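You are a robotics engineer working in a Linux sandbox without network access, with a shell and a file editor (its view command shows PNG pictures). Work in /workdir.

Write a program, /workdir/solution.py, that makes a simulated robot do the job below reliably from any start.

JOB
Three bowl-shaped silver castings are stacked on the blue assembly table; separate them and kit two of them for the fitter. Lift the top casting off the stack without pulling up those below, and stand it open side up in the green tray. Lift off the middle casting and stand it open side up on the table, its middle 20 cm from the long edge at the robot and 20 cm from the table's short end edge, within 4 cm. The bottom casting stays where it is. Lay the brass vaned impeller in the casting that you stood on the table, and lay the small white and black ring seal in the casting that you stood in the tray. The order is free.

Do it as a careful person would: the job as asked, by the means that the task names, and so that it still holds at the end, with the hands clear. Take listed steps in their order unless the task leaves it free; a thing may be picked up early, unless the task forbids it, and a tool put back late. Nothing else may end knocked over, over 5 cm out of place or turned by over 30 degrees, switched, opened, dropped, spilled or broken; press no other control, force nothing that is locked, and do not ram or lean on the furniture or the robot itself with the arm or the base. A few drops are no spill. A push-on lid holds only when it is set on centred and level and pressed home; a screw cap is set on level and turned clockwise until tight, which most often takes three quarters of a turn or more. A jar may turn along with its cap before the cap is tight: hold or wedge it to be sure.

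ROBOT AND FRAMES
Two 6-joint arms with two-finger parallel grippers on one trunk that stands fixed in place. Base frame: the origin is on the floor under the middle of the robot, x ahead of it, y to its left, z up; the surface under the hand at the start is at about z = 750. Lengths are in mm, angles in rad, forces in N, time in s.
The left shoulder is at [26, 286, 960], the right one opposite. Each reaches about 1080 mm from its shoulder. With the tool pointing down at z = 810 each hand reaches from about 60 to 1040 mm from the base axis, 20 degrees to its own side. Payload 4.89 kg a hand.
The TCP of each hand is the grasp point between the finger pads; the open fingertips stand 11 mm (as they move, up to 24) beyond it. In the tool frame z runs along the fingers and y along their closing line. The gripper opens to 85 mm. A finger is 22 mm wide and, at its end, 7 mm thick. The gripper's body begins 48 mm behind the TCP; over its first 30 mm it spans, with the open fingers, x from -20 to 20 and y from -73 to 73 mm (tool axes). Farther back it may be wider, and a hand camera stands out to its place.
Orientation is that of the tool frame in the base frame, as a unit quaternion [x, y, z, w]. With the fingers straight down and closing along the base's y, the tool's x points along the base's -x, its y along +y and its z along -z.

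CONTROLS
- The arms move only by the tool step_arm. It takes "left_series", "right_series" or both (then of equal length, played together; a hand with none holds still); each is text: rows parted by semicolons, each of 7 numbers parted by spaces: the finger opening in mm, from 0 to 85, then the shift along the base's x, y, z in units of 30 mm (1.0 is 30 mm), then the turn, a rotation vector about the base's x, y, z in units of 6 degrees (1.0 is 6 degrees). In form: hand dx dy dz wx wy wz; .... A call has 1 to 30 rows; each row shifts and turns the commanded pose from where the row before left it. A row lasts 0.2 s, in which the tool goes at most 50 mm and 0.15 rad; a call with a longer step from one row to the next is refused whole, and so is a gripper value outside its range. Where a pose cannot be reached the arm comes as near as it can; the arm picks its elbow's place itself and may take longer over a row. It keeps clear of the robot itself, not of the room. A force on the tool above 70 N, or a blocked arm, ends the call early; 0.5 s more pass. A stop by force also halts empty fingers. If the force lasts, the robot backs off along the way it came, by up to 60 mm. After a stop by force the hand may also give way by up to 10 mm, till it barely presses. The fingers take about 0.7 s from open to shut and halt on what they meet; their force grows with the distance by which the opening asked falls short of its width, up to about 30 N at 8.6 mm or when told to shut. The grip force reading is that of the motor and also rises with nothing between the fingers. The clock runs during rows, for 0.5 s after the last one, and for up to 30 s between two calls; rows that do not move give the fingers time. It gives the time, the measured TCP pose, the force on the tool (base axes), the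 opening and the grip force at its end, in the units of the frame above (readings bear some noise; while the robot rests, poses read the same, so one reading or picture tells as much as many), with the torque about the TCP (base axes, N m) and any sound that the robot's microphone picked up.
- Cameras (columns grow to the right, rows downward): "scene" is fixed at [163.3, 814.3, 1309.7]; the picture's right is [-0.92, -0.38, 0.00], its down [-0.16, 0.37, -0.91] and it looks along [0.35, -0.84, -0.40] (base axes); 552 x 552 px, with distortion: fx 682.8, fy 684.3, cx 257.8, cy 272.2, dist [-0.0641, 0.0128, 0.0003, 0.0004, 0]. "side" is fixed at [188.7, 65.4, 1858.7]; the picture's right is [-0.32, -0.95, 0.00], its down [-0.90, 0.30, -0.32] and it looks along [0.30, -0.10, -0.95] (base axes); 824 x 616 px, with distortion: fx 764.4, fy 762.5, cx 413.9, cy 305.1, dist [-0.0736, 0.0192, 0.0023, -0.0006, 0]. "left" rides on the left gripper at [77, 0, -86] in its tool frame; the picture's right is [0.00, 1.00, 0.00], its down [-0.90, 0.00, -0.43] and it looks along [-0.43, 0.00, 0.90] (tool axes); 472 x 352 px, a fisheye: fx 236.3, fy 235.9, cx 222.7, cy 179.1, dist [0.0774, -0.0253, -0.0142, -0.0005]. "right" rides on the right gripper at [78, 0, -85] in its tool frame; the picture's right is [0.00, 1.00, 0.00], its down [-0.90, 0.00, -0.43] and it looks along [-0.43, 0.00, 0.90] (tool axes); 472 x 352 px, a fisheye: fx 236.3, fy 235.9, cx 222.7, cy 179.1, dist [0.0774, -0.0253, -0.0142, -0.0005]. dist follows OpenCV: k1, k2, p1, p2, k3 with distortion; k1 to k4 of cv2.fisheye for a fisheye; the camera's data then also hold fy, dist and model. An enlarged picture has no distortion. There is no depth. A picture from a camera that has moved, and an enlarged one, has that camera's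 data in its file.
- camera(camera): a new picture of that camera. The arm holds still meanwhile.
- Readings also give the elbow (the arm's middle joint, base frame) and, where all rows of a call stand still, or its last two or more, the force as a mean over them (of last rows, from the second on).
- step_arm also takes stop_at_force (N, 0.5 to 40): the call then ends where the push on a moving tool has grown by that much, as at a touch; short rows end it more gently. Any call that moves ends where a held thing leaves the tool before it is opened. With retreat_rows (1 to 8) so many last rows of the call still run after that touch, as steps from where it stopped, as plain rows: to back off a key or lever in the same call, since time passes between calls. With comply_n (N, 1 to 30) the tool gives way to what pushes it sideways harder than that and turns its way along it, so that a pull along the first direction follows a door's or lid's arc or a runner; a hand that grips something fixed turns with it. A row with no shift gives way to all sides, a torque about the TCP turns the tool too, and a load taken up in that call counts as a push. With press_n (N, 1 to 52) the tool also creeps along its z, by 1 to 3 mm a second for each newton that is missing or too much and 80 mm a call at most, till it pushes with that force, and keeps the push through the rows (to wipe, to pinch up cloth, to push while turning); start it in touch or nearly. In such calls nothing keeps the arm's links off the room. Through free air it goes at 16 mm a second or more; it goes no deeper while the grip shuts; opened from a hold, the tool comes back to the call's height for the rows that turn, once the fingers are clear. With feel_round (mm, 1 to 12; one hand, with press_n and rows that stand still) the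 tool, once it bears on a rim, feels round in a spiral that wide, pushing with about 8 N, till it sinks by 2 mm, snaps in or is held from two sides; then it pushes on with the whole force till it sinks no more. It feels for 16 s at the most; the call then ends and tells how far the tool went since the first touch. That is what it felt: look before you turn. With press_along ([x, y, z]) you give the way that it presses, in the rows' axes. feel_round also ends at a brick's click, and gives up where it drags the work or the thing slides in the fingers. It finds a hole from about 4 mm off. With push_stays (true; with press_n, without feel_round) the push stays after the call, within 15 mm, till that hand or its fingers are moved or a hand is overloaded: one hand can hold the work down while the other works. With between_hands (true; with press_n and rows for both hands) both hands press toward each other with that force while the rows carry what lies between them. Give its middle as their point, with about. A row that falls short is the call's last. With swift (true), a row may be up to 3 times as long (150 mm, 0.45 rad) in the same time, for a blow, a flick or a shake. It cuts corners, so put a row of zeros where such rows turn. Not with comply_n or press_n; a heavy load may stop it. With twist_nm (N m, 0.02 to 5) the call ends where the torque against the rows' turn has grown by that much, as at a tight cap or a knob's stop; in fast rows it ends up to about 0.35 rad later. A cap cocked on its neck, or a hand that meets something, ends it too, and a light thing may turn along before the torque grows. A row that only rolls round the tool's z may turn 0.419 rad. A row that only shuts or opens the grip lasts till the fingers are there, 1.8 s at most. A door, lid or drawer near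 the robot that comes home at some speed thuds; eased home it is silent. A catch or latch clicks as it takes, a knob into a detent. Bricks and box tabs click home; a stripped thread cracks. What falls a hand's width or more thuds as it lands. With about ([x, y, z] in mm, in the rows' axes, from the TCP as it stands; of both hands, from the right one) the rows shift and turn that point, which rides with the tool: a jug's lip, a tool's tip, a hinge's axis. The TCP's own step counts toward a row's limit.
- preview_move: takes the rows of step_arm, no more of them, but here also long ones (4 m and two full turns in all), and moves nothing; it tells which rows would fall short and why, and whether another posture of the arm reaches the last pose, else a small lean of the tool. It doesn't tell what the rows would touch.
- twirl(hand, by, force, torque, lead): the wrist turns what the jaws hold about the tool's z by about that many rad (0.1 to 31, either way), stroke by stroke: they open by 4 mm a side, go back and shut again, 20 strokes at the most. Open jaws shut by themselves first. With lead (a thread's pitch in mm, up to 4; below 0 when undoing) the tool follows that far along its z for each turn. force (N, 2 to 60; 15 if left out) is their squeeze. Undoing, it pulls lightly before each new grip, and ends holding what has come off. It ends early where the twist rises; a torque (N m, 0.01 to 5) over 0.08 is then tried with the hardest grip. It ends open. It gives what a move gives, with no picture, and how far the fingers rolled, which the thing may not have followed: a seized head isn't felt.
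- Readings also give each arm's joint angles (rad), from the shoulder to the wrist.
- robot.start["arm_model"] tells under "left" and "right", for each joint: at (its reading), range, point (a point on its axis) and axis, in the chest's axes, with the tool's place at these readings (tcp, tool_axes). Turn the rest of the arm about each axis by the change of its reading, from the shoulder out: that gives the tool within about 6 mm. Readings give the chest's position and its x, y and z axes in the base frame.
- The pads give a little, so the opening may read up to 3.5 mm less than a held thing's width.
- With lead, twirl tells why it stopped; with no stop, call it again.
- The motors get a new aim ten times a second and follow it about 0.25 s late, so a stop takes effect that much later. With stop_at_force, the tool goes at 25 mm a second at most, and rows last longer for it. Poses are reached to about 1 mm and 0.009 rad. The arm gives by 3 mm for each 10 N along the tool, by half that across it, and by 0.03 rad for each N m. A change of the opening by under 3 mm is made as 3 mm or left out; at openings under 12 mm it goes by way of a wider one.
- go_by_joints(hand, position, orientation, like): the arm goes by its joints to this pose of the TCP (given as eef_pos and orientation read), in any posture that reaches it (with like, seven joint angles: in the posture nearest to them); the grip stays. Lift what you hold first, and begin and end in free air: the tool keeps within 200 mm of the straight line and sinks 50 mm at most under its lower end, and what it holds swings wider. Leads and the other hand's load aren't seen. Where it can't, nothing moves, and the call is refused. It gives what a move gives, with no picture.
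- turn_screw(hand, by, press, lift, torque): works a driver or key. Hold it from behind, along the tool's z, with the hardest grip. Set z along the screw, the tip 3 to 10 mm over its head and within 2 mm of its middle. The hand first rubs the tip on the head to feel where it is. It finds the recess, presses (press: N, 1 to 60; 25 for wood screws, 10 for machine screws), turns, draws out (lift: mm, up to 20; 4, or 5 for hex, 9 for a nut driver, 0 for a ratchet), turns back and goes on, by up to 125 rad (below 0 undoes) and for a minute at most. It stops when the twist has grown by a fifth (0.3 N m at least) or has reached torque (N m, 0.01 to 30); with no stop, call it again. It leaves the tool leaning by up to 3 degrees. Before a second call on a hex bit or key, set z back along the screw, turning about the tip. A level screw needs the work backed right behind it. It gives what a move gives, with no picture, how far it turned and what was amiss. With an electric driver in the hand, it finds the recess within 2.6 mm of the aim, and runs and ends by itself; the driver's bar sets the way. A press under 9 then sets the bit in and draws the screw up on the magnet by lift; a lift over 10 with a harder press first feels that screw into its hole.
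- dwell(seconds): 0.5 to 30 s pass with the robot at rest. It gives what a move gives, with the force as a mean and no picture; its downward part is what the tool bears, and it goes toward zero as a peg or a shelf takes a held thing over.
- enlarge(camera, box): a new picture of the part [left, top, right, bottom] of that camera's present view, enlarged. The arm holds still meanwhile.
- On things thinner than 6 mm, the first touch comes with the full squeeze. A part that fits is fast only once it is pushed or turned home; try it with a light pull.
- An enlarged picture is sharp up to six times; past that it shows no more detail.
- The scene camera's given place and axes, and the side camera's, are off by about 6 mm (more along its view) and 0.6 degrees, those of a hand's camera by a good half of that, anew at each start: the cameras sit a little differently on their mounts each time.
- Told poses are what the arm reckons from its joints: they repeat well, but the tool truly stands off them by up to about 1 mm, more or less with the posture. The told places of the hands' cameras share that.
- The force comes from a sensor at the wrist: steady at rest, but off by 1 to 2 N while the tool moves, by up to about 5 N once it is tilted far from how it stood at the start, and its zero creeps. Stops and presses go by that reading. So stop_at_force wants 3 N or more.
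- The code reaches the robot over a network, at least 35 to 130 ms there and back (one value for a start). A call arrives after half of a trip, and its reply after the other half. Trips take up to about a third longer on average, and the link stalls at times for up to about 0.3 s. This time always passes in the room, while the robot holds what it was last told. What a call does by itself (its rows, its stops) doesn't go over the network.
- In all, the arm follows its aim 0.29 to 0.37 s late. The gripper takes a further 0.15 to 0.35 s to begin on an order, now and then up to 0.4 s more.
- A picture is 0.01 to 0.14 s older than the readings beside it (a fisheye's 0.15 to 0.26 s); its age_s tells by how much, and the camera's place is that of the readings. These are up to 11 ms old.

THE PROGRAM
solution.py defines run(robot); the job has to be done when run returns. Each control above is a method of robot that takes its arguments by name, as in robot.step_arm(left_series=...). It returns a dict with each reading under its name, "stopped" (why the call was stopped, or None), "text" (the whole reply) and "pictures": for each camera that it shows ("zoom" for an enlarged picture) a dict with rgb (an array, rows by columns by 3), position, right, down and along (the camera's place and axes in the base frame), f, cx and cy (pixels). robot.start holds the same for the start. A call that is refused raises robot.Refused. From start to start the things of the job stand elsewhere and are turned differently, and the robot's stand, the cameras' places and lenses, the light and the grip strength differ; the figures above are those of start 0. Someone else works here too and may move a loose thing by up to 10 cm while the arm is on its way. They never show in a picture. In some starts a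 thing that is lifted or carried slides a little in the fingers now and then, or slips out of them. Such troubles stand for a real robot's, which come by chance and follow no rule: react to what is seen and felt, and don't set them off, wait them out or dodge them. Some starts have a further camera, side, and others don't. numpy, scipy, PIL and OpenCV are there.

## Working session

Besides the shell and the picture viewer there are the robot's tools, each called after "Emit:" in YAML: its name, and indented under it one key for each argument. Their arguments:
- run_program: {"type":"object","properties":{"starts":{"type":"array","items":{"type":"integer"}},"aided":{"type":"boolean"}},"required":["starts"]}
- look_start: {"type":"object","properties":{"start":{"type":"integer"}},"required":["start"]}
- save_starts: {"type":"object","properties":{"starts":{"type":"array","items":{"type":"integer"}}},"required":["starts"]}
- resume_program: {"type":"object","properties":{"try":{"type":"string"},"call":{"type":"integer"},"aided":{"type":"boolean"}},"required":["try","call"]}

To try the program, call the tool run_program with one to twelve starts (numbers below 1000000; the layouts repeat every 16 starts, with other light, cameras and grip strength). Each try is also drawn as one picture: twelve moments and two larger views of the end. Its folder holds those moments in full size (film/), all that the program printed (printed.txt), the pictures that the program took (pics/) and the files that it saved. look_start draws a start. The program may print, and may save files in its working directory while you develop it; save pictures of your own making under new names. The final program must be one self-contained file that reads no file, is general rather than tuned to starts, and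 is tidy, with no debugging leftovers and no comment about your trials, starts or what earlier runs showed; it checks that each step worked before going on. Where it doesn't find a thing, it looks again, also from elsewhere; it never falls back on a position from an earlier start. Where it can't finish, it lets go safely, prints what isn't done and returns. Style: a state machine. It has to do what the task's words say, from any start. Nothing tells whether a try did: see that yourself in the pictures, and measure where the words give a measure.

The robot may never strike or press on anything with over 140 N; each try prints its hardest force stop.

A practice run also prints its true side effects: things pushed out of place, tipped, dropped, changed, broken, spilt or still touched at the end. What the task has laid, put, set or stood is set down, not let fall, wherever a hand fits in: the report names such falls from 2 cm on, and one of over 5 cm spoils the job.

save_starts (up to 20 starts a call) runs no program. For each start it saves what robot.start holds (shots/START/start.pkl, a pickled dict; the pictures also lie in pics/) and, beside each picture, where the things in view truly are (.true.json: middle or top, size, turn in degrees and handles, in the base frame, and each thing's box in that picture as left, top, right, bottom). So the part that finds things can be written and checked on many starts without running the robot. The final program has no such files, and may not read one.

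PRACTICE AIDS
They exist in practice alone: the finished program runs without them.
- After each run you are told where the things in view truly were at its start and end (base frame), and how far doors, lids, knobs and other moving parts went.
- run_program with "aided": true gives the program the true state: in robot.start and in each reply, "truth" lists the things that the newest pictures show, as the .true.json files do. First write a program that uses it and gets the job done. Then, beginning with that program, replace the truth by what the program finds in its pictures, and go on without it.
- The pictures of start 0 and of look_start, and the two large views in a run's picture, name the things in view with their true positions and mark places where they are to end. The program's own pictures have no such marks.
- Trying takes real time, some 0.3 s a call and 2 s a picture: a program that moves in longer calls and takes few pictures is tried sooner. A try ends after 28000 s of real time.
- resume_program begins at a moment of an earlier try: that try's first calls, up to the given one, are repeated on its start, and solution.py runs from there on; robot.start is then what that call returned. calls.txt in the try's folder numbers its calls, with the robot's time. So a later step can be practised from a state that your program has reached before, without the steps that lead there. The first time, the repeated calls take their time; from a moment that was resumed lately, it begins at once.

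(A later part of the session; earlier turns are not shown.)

```bash
cd /workdir; ls; ls runs | tail -20; cat runs/010_start0/log.txt | head -150
```

```text
pics
runs
shots
solution.py
src
src_v1
start0
tools
v
008_start15
008_start19
008_start4
008_start5
008_start7
008_start8
008_start9
009_start1
009_start10
009_start12
009_start13
009_start16
009_start17
009_start18
009_start20
009_start21
009_start22
009_start3
009_start7
010_start0
  > SURVEY top t0
      #1 t2.7 l [ 400.   379.9 1190. ] F [0.0, -0.5, -0.2] gap 85.3  
      #2 t4.6 r [ 419.4 -219.4 1150.7] F [0.3, -0.4, 0.4] gap 85.3  
      #3 cam right vol:517,-45,897/36 vol:522,-54,841/11 bra:363,-347,758/0 sha:476,73,759/0 vol:520,-50,781/0
    find_camera_error(1) 0.3s: [5.5 1.8 2.8]
      #4 t7.3 r [ 400.1 -380.1 1189.4] F [-0.1, -0.7, 0.9] gap 85.3  
      #5 t9.8 l [ 459.7  170.  1150. ] F [-0.3, -0.2, -0.1] gap 85.3  
      #6 cam left vol:517,-45,897/36 vol:522,-54,841/11 bra:363,-347,758/0 sha:476,73,759/0 vol:520,-50,781/0 fin:654,247,770/0
    find_camera_error(1) 0.3s: [-1.5  0.5  2.2]
    find_table_corner(2) 0.0s: (array([ 296.2, -465.7,  750. ]), np.float64(-0.008726646259971648))
    find_tray(2) 0.4s: (array([652.1, 246. , 750. ]), 116, array([-1.9, -1. ,  0. ]))
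    find_rims(2) 2.1s: ['[503.7 -32.1 923.7] tilt 32.8 score 0.86 err [-2.5 -0.   0.6]']
    find_impellers(1) 0.0s: [(array([ 358.9, -343. ,  750. ]), 0.91, array([-4.1,  4. ,  0. ]))]
    refine_rim(1) 0.0s: [504.9 -28.6 923.6] tilt 32.2 score 0.94 err [-4.3  1.8  0.4]
    find_impellers(1) 0.0s: []
    find_seals(1) 0.2s: [(array([473.7,  73.5, 750. ]), 0.47, array([-2.3,  0.5,  0. ]))]
    refine_rim(1) 0.0s: [504.9 -28.6 923.6] tilt 32.2 score 0.94 err [-4.3  1.8  0.4]
    find_seals_inside(1) 0.0s: []
  > CHOOSE top t10
  > FIND_CASTING top t10
      #7 t15.2 l [ 481.4   25.2 1082.8] F [-0.5, 0.5, -0.9] gap 85.3  
      #8 cam left vol:517,-45,897/36 vol:522,-54,841/11 bra:363,-347,758/0 sha:476,73,759/0 vol:520,-50,781/0 fin:654,247,770/0
    find_rims(1) 0.7s: ['[506.9 -27.6 922.8] tilt 36.6 score 0.99 err [-1.4  1.1  1. ]']
      #9 t17.7 l [ 503.5  -28.6 1059.5] F [0.6, -0.2, -0.7] gap 85.3  
      #10 cam left vol:517,-45,897/36 vol:522,-54,841/11 bra:363,-347,758/0 sha:476,73,759/0 vol:520,-50,781/0 fin:654,247,770/0
    find_rims(2) 0.5s: ['[507.2 -27.9 922.9] tilt 36.3 score 0.98 err [-0.9  1.1  0.9]']
  > GRIP_CASTING top t18
      #11 t20.5 l [ 503.4  -28.5 1059.6] F [0.1, 0.0, -0.9] gap 44.4  
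      #12 t22.7 l [ 509.3  -47.  1001.9] F [-0.4, -0.1, -0.9] gap 44.4  
      #13 cam left vol:517,-45,897/36 vol:522,-54,841/11 bra:363,-347,758/0 sha:476,73,759/0 vol:520,-50,781/0 fin:654,247,770/0
    track_rim(1) 0.0s: [507.7 -28.6 922.8] tilt 36.1 score 0.87 err [-0.5  0.4  0.8]
      #14 t28.1 l [532.1 -88.2 940.1] F [-0.3, 0.7, -0.8] gap 44.4 5.0 
      #15 t29.4 l [532.2 -88.2 940.1] F [-0.2, 0.7, -1.1] gap 44.4  
      #16 t31.3 l [531.7 -87.6 940.4] F [-1.7, 1.4, 1.2] gap 18.3  
      #17 t33.6 l [532.4 -88.9 961.9] F [-0.2, 0.1, -6.0] gap 18.8  
      #18 t34.9 l [532.4 -88.9 961.9] F [0.1, -0.2, -5.9] gap 18.8  
  > CARRY_CASTING top t35
      #19 cam left vol:518,-47,918/39 vol:522,-54,841/11 bra:363,-347,758/0 sha:476,73,759/0 vol:520,-50,781/0 fin:654,247,770/0
    track_rim(1) 0.4s: [509.5 -29.4 942.4] tilt 38.3 score 0.70 err [0.6 0.7 0. ]
      #20 t40.4 l [642.9 163.4 855.1] F [-0.2, -0.4, -4.2] gap 15.9  
      #21 cam left vol:671,215,832/13 vol:522,-54,841/11 bra:363,-347,758/0 sha:476,73,759/0 fin:654,247,770/0 vol:520,-50,781/0
    track_rim(1) 0.3s: [674.4 220.6 863.2] tilt 12.5 score 0.85 err [-0.1 -0.2  1. ]
    find_tray(1) 0.5s: (array([653.9, 248.2, 750. ]), 116, array([-0.1,  1.2,  0. ]))
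      #22 t43.5 l [634.6 165.9 858.4] F [0.2, -0.3, -3.3] gap 15.9  
      #23 cam left vol:664,220,848/1 vol:522,-54,841/11 bra:363,-347,758/0 sha:476,73,759/0 fin:654,247,770/0 vol:520,-50,781/0
    track_rim(1) 0.4s: [663.  218.9 881.5] tilt 0.6 score 0.84 err [-1.2 -1.4  2.5]
    find_tray(1) 0.6s: (array([652.4, 248.7, 750. ]), 116, array([-1.6,  1.7,  0. ]))
  > STAND_CASTING top t44
      #24 t45.9 l [634.6 165.9 858.4] F [0.5, -0.2, -3.9] gap 15.9  
      #25 t49.4 l [634.7 165.9 803. ] F [0.2, -0.6, -3.6] gap 15.9 4.0 
      #26 t51.4 l [635.  165.7 794.9] F [0.2, -1.3, -2.1] gap 15.9 4.0 stopped in row 7 (left hand): the force on the tool changed by as much as was asked; the c
      #27 t52.7 l [635.1 165.9 794.9] F [-0.2, -1.1, -2.6] gap 15.9  
      #28 t54.2 l [634.7 165.6 794.6] F [0.1, -0.9, 0.1] gap 15.9  
      #29 t55.5 l [634.7 165.6 794.6] F [0.3, -0.8, 0.1] gap 15.9  
      #30 t57.4 l [634.8 165.7 793.6] F [0.2, -0.1, 0.1] gap 38.3  
      #31 t60.1 l [626.6 152.6 863.4] F [0.3, -0.4, 0.3] gap 38.3  
  > CHECK_CASTING top t60
      #32 t62.0 l [626.6 152.7 863.3] F [0.1, -0.5, 0.5] gap 85.3  
      #33 t65.5 l [663.7 147.5 970. ] F [-0.7, -0.8, 0.7] gap 85.3  
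      #34 cam left vol:664,220,785/0 vol:522,-54,841/11 bra:363,-347,758/0 sha:476,73,759/0 fin:654,247,770/0 vol:520,-50,781/0
    find_rims(1) 0.5s: ['[664.7 221.9 817.9] tilt 3.1 score 0.95 err [2.2 2.7 2. ]']
      #35 t67.9 l [619.  152.8 927.7] F [0.0, -0.6, 1.1] gap 85.3  
      #36 cam left vol:664,220,785/0 vol:522,-54,841/11 bra:363,-347,758/0 sha:476,73,759/0 fin:654,247,770/0 vol:520,-50,781/0
    find_rims(2) 0.6s: ['[665.5 221.9 817.7] tilt 0.8 score 0.93 err [1.9 2.1 1.7]']
    find_tray(2) 1.2s: (array([655.8, 249.2, 750. ]), 116, array([1.8, 2.2, 0. ]))
  > CHOOSE top t68
      #37 t74.0 l [ 401.1  379.3 1189.4] F [0.2, -0.2, -0.1] gap 85.3  
  > FIND_CASTING middle t74
      #38 t77.3 r [ 549.7  -59.9 1041.3] F [0.0, -0.6, 0.8] gap 85.3  
      #39 cam right vol:664,220,785/0 vol:522,-54,841/11 bra:363,-347,758/0 sha:476,73,759/0 vol:520,-50,781/0 fin:654,247,770/0
    find_rims(1) 0.5s: ['[519.1 -49.4 871.8] tilt 11.4 score 0.92 err [-0.  -0.8  0.4]']
      #40 t79.6 r [553.8 -94.8 996.8] F [-0.7, 0.0, 1.0] gap 85.3  
      #41 cam right vol:664,220,785/0 vol:522,-54,841/11 bra:363,-347,758/0 sha:476,73,759/0 vol:520,-50,781/0 fin:654,247,770/0
    find_rims(2) 0.6s: ['[518.9 -49.2 871.3] tilt 11.6 score 0.95 err [-0.1 -0.6 -0.1]']
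  > GRIP_CASTING middle t80
      #42 t82.3 r [553.8 -94.7 996.9] F [-0.7, -0.1, 0.9] gap 44.1  
      #43 t84.2 r [529.1 -98.  935.2] F [-0.1, -0.5, 1.6] gap 44.1  
      #44 cam right vol:664,220,785/0 vol:522,-54,841/11 bra:363,-347,758/0 sha:476,73,759/0 vol:520,-50,781/0 fin:654,247,770/0
    track_rim(1) 0.0s: [518.3 -48.6 871.4] tilt 11.4 score 0.97 err [-0.5  0.1  0. ]
      #45 t89.6 r [ 538.4 -112.5  859.8] F [-0.2, -0.4, 0.7] gap 44.1 5.0 
      #46 t90.9 r [ 538.4 -112.5  859.8] F [-0.6, -0.3, 0.6] gap 44.1  
      #47 t92.6 r [ 537.8 -111.7  859.8] F [-2.7, 0.5, 1.3] gap 17.1  
      #48 t94.9 r [ 538.3 -112.9  881.5] F [0.1, 0.0, -3.5] gap 14.5  
      #49 t96.2 r [ 538.3 -112.9  881.5] F [-0.1, 0.3, -3.2] gap 14.5  
  > CARRY_CASTING middle t96
      #50 cam right vol:664,220,785/0 vol:538,-57,852/21 bra:363,-347,758/0 sha:476,73,759/0 vol:520,-50,781/0 fin:654,247,770/0
    track_rim(1) 0.4s: [520.8 -61.5 872.2] tilt 22.4 score 0.40 err [ -8.8 -12.7  -8.5]
      #51 t100.9 r [ 498.  -329.1  828.4] F [0.4, 0.4, -3.8] gap 14.5  
      #52 cam right vol:664,220,785/0 vol:512,-272,807/12 bra:363,-347,758/0 sha:476,73,759/0 vol:520,-50,781/0
    track_rim(1) 0.5s: [ 512.6 -265.2  837.4] tilt 11.9 score 0.78 err [-0.8  0.5  0.1]
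      #53 t103.4 r [ 484.9 -327.6  832. ] F [-0.2, 0.6, -4.5] gap 14.5  
      #54 cam right vol:664,220,785/0 vol:499,-267,823/0 bra:363,-347,758/0 sha:476,73,759/0 vol:520,-50,781/0
    track_rim(1) 0.4s: [ 498.4 -267.8  854.2] tilt 0.2 score 0.79 err [-0.6 -0.8  0.2]
  > STAND_CASTING middle t103
      #55 t105.2 r [ 484.9 -327.6  831.9] F [0.0, 0.5, -4.4] gap 14.5  
      #56 t107.5 r [ 484.5 -328.2  800. ] F [0.2, -0.2, -3.9] gap 14.5 4.0 
      #57 t109.6 r [ 484.6 -327.4  790.1] F [0.2, -0.1, -1.7] gap 14.5 4.0 stopped in row 7 (right hand): the force on the tool changed by as much as was asked; the 
      #58 t111.0 r [ 484.7 -327.7  789.9] F [0.4, 0.4, -3.1] gap 14.5  
      #59 t112.5 r [ 484.8 -327.8  789.6] F [1.5, 0.1, -0.7] gap 14.5  
      #60 t113.8 r [ 484.9 -327.7  789.8] F [1.4, -0.1, 0.1] gap 14.5  
      #61 t115.6 r [ 484.9 -327.6  788.6] F [0.9, -0.1, 0.7] gap 38.0  
      #62 t118.3 r [ 482.2 -342.4  859.9] F [0.6, -0.3, 0.1] gap 38.0  
  > CHECK_CASTING middle t118
      #63 t120.2 r [ 482.1 -342.3  859.8] F [0.5, -0.3, -0.1] gap 85.3  
      #64 t122.3 r [ 522.4 -266.8  979.8] F [0.2, -0.2, 1.2] gap 85.3  
      #65 cam right vol:664,220,785/0 vol:499,-267,781/0 bra:363,-347,758/0 sha:476,73,759/0 vol:520,-50,781/0
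    find_rims(1) 0.5s: ['[ 499.3 -268.2  811.2] tilt 1.2 score 0.94 err [ 0.9 -1.3 -0.8]']
      #66 t124.7 r [ 533.6 -313.3  936.5] F [0.4, 0.2, 0.5] gap 85.3  
      #67 cam right vol:664,220,785/0 vol:499,-267,781/0 bra:363,-347,758/0 sha:476,73,759/0 vol:520,-50,781/0
    find_rims(2) 0.6s: ['[ 499.  -268.4  811.5] tilt 1.0 score 0.94 err [ 0.5 -1.1 -0.5]']
      #68 t128.1 r [549.3 -59.7 979.1] F [0.0, -0.7, 0.3] gap 85.3  
      #69 cam right vol:664,220,785/0 vol:499,-267,781/0 bra:363,-347,758/0 sha:476,73,759/0 vol:520,-50,781/0 fin:654,247,770/0
    find_rims(1) 0.5s: ['[520.2 -50.9 811.2] tilt 2.1 score 0.94 err [ 1.3 -0.6 -0.8]']
      #70 t130.5 r [554.7 -96.3 936. ] F [0.2, 0.3, 0.9] gap 85.3  
      #71 cam right vol:664,220,785/0 vol:499,-267,781/0 bra:363,-347,758/0 sha:476,73,759/0 vol:520,-50,781/0 fin:654,247,770/0
    find_rims(2) 0.6s: ['[519.9 -50.9 811.5] tilt 1.0 score 0.92 err [ 0.4 -0.7 -0.5]']
  > CHOOSE middle t130
!!! done: stand the top casting in the tray
!!! done: stand the middle casting on its spot
!!! NOT DONE: lay the impeller in the casting on the table
!!! NOT DONE: lay the seal in the casting in the tray
```

```bash
cd /workdir; cat src/a_head.py src/c_hand.py
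```

```text
"""Unstack two castings and kit them with an impeller and a seal.

The left hand takes the top casting to the tray and lays the seal in it. The right hand takes the
middle casting to its spot on the table and lays the impeller in it. Everything is found in camera
pictures. Lengths are in mm, angles in rad and forces in N, in the base frame unless said otherwise.
"""
from dataclasses import dataclass
from enum import Enum, auto
from itertools import product

import cv2
import numpy as np
from scipy.optimize import least_squares
from scipy.spatial.transform import Rotation, Slerp

TABLE_Z = 750.0
SPOT_FROM_EDGES = 200.0

RIM_OUTER, RIM_INNER, BODY_RADIUS = 74.8, 58.5, 66.0
CASTING_HEIGHT, CASTING_DEPTH, CASTING_WEIGHT = 62.0, 55.0, 4.4

TRAY_HALF = np.array([135.0, 105.0])
TRAY_LIP, TRAY_WALL, TRAY_HEIGHT, TRAY_FLOOR = 6.0, 11.0, 40.0, 4.0

UP = np.array([0.0, 0.0, 1.0])
FINGERS_DOWN = np.diag([-1.0, 1.0, -1.0])
CAMERA_IN_TOOL = np.array([77.0, 0.0, -86.0])
SIGHT_IN_TOOL = np.array([-0.2, 0.0, 0.98])
WIDE_OPEN = 85.0
FINGERTIP_OUTLINE = np.array([[-11, 42.5, -15.5], [-11, 42.5, 8.5], [11, 42.5, 8.5], [11, 49.5, 8.5], [11, 49.5, -3.5]])

STACK = ("top", "middle", "bottom")
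WORK_LOW, WORK_HIGH = np.array([200.0, -520.0, TABLE_Z]), np.array([920.0, 500.0, TABLE_Z + 210])
PARKING = {"left": np.array([400.0, 380.0, 1190.0]), "right": np.array([400.0, -380.0, 1190.0])}
LOOKOUT_Z = 1150.0
LOOKOUTS = (("right", 420, -220), ("left", 460, 170), ("left", 560, 120), ("right", 570, -140),
            ("right", 390, -20), ("left", 360, 260), ("right", 600, -300))
HAND_SIDE = np.array([-0.34, -0.94, 0.0])  # the side of a casting that a hand holds if it can choose
YAW_LIMIT, WRIST_LEAN, TRAVEL_MARGIN = np.radians(110), np.radians(17), 24.0
GRIP_RADIUS, GRIP_DEPTH = 62.0, 25.0
WALL_OPENING, RELEASE_OPENING, WALL_GAP = 44.0, 38.0, (4.0, 24.0)
CLEAR_RIM = 0.7  # the share of a rim's visible outline that must lie on edges in the pictures
MOST_SETBACKS = 6


# ---------------------------------------------------------------------------------------- geometry

def unit(v):
    v = np.asarray(v, float)
    return v / np.maximum(np.linalg.norm(v, axis=-1, keepdims=True), 1e-9)


def heading(angle):
    return np.array([np.cos(angle), np.sin(angle), 0.0])


def at_height(point, z):
    return np.array([point[0], point[1], z], float)


def flat_distance(a, b):
    return float(np.hypot(a[0] - b[0], a[1] - b[1]))


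def swing(a, b):
    """The shortest rotation that takes direction a to direction b."""
    pivot = np.cross(a, b)
    return Rotation.from_rotvec(unit(pivot) * np.arctan2(np.linalg.norm(pivot), a @ b))


def hoop(axis, count):
    """Unit vectors all round an axis, or round each of an array of axes."""
    first = unit(np.cross(axis, [0.936, 0.352, 0.0]))[..., None, :]
    second = np.cross(axis[..., None, :], first)
    angles = np.arange(count)[:, None] * 2 * np.pi / count
    return np.cos(angles) * first + np.sin(angles) * second


def lattice(low, high, spacing):
    lines = [np.arange(a, b + spacing / 2, spacing) for a, b in zip(low, high)]
    return np.stack(np.meshgrid(*lines), -1).reshape(-1, len(lines))


def tool_frame(yaw, pointing=-UP):
    """The tool's axes: turned by yaw about the vertical, then leant to point the given way."""
    turn = swing(-UP, unit(pointing)) * Rotation.from_rotvec(UP * yaw)
    return turn.as_matrix() @ FINGERS_DOWN


def yaw_of(frame):
    x_axis = swing(frame[:, 2], -UP).apply(frame[:, 0].copy())
    return float(np.arctan2(-x_axis[1], -x_axis[0]))


def tip_reach(opening):
    """How far the fingertips stand beyond the TCP; the fingers swing on links as they shut."""
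    return np.sqrt(57.5 ** 2 - (opening / 2 - 5.7) ** 2) - 33.0


def gripper_boxes(opening):
    """Finger, knuckle, linkage, body and camera as (low, high) corners in tool x, |y| and z."""
    half, tip, back = opening / 2, tip_reach(opening), -300.0
    return np.array([[[-11, half, back], [11, half + 13, tip]],
                     [[-18, half, back], [18, half + 32, tip - 40]],
                     [[-20, 0, back], [20, 73, -48]],
                     [[-60, 0, back], [42, 45, -65]],
                     [[30, 0, back], [102, 22, -68]]], float)


@dataclass
class Rim:
    """A casting, by the middle of its flange's top face and the way that it opens."""
    centre: np.ndarray
    axis: np.ndarray
    score: float = 0.0

    @property
    def base(self):
        return self.centre - CASTING_HEIGHT * self.axis

    @property
    def floor(self):
        return self.centre - CASTING_DEPTH * self.axis

    @property
    def tilt(self):
        return float(np.arccos(np.clip(self.axis[2], -1, 1)))

    @property
    def lowest(self):
        return self.base[2] - BODY_RADIUS * np.sin(self.tilt)

    def moved(self, position, frame):
        return Rim(position + frame @ self.centre, frame @ self.axis, self.score)

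    def seen_from(self, position, frame):
        return self.moved(-frame.T @ position, frame.T)

    def outline(self):
        spokes = hoop(self.axis, 72)
        rings = [(RIM_OUTER, 0), (RIM_INNER, 0), (RIM_OUTER, 8), (BODY_RADIUS, 35), (BODY_RADIUS, 60)]
        return np.vstack([self.centre - depth * self.axis + radius * spokes for radius, depth in rings])


@dataclass
class Tray:
    centre: np.ndarray
    yaw: float

    def local(self, point):
        offset = at_height(point - self.centre, 0)
        return np.array([offset @ heading(self.yaw), offset @ heading(self.yaw + np.pi / 2)])

    def point(self, along, across):
        return self.centre + along * heading(self.yaw) + across * heading(self.yaw + np.pi / 2)

    def room(self, point):
        """The distance from a point to the nearest wall's inner face; below zero outside."""
        return float(np.min(TRAY_HALF - TRAY_WALL - np.abs(self.local(point))))

    def outline(self):
        run = np.linspace(-1, 1, 45)
        edges = [(t, s) for s in (-1, 1) for t in run] + [(s, t) for s in (-1, 1) for t in run]
        return np.array([self.point(*(half * edge)) + TRAY_HEIGHT * UP
                         for half in (TRAY_HALF, TRAY_HALF - TRAY_WALL) for edge in edges])


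# ------------------------------------------------------------------------------------------ motion

class Setback(Exception):
    """A step did not turn out as it should."""


@dataclass
class Part:
    """A small round part: its size, how it is gripped and found, and where its foot was last seen."""
    radius: float
    height: float
    opening: float
    grip_height: float
    find: object
    find_inside: object
    foot: object = None

    @property
    def squeeze(self):
        """The opening that gives the full grip and yet keeps empty fingers off the table."""
        return 0.0 if self.radius < 20 else 2 * self.radius - 14

    @property
    def foot_reach(self):
        """How far beyond the TCP the foot is while the part is held."""
        return tip_reach(2 * self.radius) + self.grip_height

    def grip_point(self, foot, frame):
        """Where the TCP is when it holds the part with its foot here; leaning fingers stay higher."""
        return foot - self.foot_reach * frame[:, 2] + 11 * abs(frame[2, 0]) * UP

    def outline(self):
        return np.vstack([self.foot + self.height * UP + r * hoop(UP, 24) for r in (self.radius, self.radius / 2)])


class Hand:
    """One arm with its gripper and camera. The load is a Part, or a Rim in the tool's frame."""

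    def __init__(self, robot, side):
        self.robot, self.side = robot, side
        self.reading = robot.start
        self.opening = WIDE_OPEN
        self.load = self.camera_error = None

    @property
    def position(self):
        return np.array(self.reading[f"{self.side}_eef_pos"], float)

    @property
    def frame(self):
        return Rotation.from_quat(self.reading[f"{self.side}_orientation"]).as_matrix()

    @property
    def gap(self):
        return float(self.reading[f"{self.side}_finger_gap"])

    @property
    def holding(self):
        return self.load is not None and self.gap > self.opening + 4

    def boxes(self, opening=None):
        """The gripper's boxes, with one more in front for a part that it holds."""
        boxes = gripper_boxes(min(self.gap, WIDE_OPEN) if opening is None else opening)
        if isinstance(self.load, Part):
            radius, reach = self.load.radius, self.load.foot_reach
            boxes = np.vstack([[[[-radius, 0, reach - self.load.height], [radius, radius, reach]]], boxes])
        return boxes

    def look(self):
        """A picture from the hand's camera. The first one, taken with open fingers, tells its true place."""
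        picture = self.robot.camera(camera=self.side)["pictures"][self.side]
        if self.camera_error is None:
            self.camera_error = find_camera_error(View(picture), self.position, self.frame)
        origin = picture["position"] - self.frame @ self.camera_error
        return View({**picture, "position": origin}, (self.position, self.frame, self.boxes()[:-2]))

    def clearance(self, position, frame, cloud, opening=None):
        """The least distance from the gripper and its load, at this pose, to a cloud of points."""
        local = (cloud - position) @ frame
        local = local[np.linalg.norm(local, axis=1) < 300]
        if not len(local):
            return 100.0
        folded = np.column_stack([local[:, 0], np.abs(local[:, 1]), local[:, 2]])[:, None]
        boxes = self.boxes(opening)
        least = np.linalg.norm(folded - np.clip(folded, boxes[:, 0], boxes[:, 1]), axis=2).min()
        if isinstance(self.load, Rim):
            height = (local - self.load.base) @ self.load.axis
            radial = np.linalg.norm(np.cross(local - self.load.base, self.load.axis), axis=1)
            radius = np.where(height > CASTING_HEIGHT - 20, RIM_OUTER, BODY_RADIUS)
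            least = min(least, np.hypot(np.maximum(radial - radius, 0), np.maximum(-height, 0)).min())
        return float(least)

    def _play(self, steps, **options):
        """Plays rows of (shift, turn); gives the reason if the robot stopped early."""
        rows = [" ".join(f"{v:.4f}" for v in (self.opening, *(shift / 30), *(np.degrees(turn) / 6)))
                for shift, turn in steps]
        for first in range(0, len(rows), 30):
            series = {f"{self.side}_series": "; ".join(rows[first:first + 30])}
            self.reading = self.robot.step_arm(**series, **options)
            if self.reading["stopped"]:
                return self.reading["stopped"]
        return None

    def _rest(self, rows):
        return [(np.zeros(3), np.zeros(3))] * rows

    def settle(self):
        self._play(self._rest(3))

    def set_opening(self, opening):
        opening = float(min(opening, WIDE_OPEN))
        if opening != self.opening:
            self.opening = opening
            self.settle()

    def upward_force(self):
        self.settle()
        return self.reading.get(f"{self.side}_mean force", self.reading[f"{self.side}_contact_force"])[2]

    def glide(self, poses, stride=None):
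        """Goes through a list of (position, frame), easing in and out, and comes to rest."""
        stride, turn_stride = stride or (22.0 if self.load else 40.0), 0.07 if self.load else 0.12
        positions = np.array([self.position] + [pose[0] for pose in poses])
        frames = Rotation.from_matrix([self.frame] + [pose[1] for pose in poses])
        lengths = np.maximum(np.linalg.norm(np.diff(positions, axis=0), axis=1) / stride,
                             (frames[1:] * frames[:-1].inv()).magnitude() / turn_stride)
        marks = np.concatenate([[0], np.cumsum(lengths + 1e-6)])
        count = int(np.ceil(marks[-1])) + 2
        pace = np.cumsum(np.minimum(1, np.minimum(np.arange(1, count + 1), np.arange(count, 0, -1)) / 3))
        times = np.concatenate([[0], pace / pace[-1]]) * marks[-1]
        way = np.column_stack([np.interp(times, marks, column) for column in positions.T])
        turns = Slerp(marks, frames)(times)
        stopped = self._play(list(zip(np.diff(way, axis=0), (turns[1:] * turns[:-1].inv()).as_rotvec())) + self._rest(1))
        if stopped:
            raise Setback(stopped)
        askew = (Rotation.from_matrix(self.frame) * frames[-1].inv()).magnitude()
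        if np.linalg.norm(self.position - positions[-1]) > 8 or askew > 0.08:
            raise Setback(f"the {self.side} hand did not get to {positions[-1].round()}")

    def shift(self, offset, stride=None):
        self.glide([(self.position + offset, self.frame)], stride)

    def feel(self, target, force=4.0, stride=2.5):
        """Goes slowly and straight toward a point; tells whether it met something on the way."""
        offset = target - self.position
        count = int(np.ceil(np.linalg.norm(offset) / stride + 1e-6))
        return bool(self._play([(offset / count, np.zeros(3))] * count, stop_at_force=force))

    def travel(self, position, frame, cloud):
        """Goes to a pose on a low arc that keeps the gripper and its load clear of the cloud."""
        pivot = self.load.base if isinstance(self.load, Rim) else np.zeros(3)
        start, end = self.position + self.frame @ pivot, position + frame @ pivot
        first_yaw, last_yaw = yaw_of(self.frame), yaw_of(frame)
        shares = np.linspace(0, 1, 3 + int(max(flat_distance(start, end) / 15, abs(last_yaw - first_yaw) / 0.15)))
        frames = [tool_frame(first_yaw + s * (last_yaw - first_yaw), (1 - s) * self.frame[:, 2] + s * frame[:, 2])
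                  for s in shares]
        points = start + shares[:, None] * (end - start)
        for point, axes in zip(points, frames):
            while self.clearance(point - axes @ pivot, axes, cloud) < TRAVEL_MARGIN:
                point[2] += 5
        heights = points[:, 2].copy()
        for i in range(len(points)):
            for j in range(i + 2, len(points)):
                points[i:j + 1, 2] = np.maximum(points[i:j + 1, 2], np.linspace(heights[i], heights[j], j - i + 1))
        self.glide([(point - axes @ pivot, axes) for point, axes in zip(points, frames)] + [(position, frame)])
```

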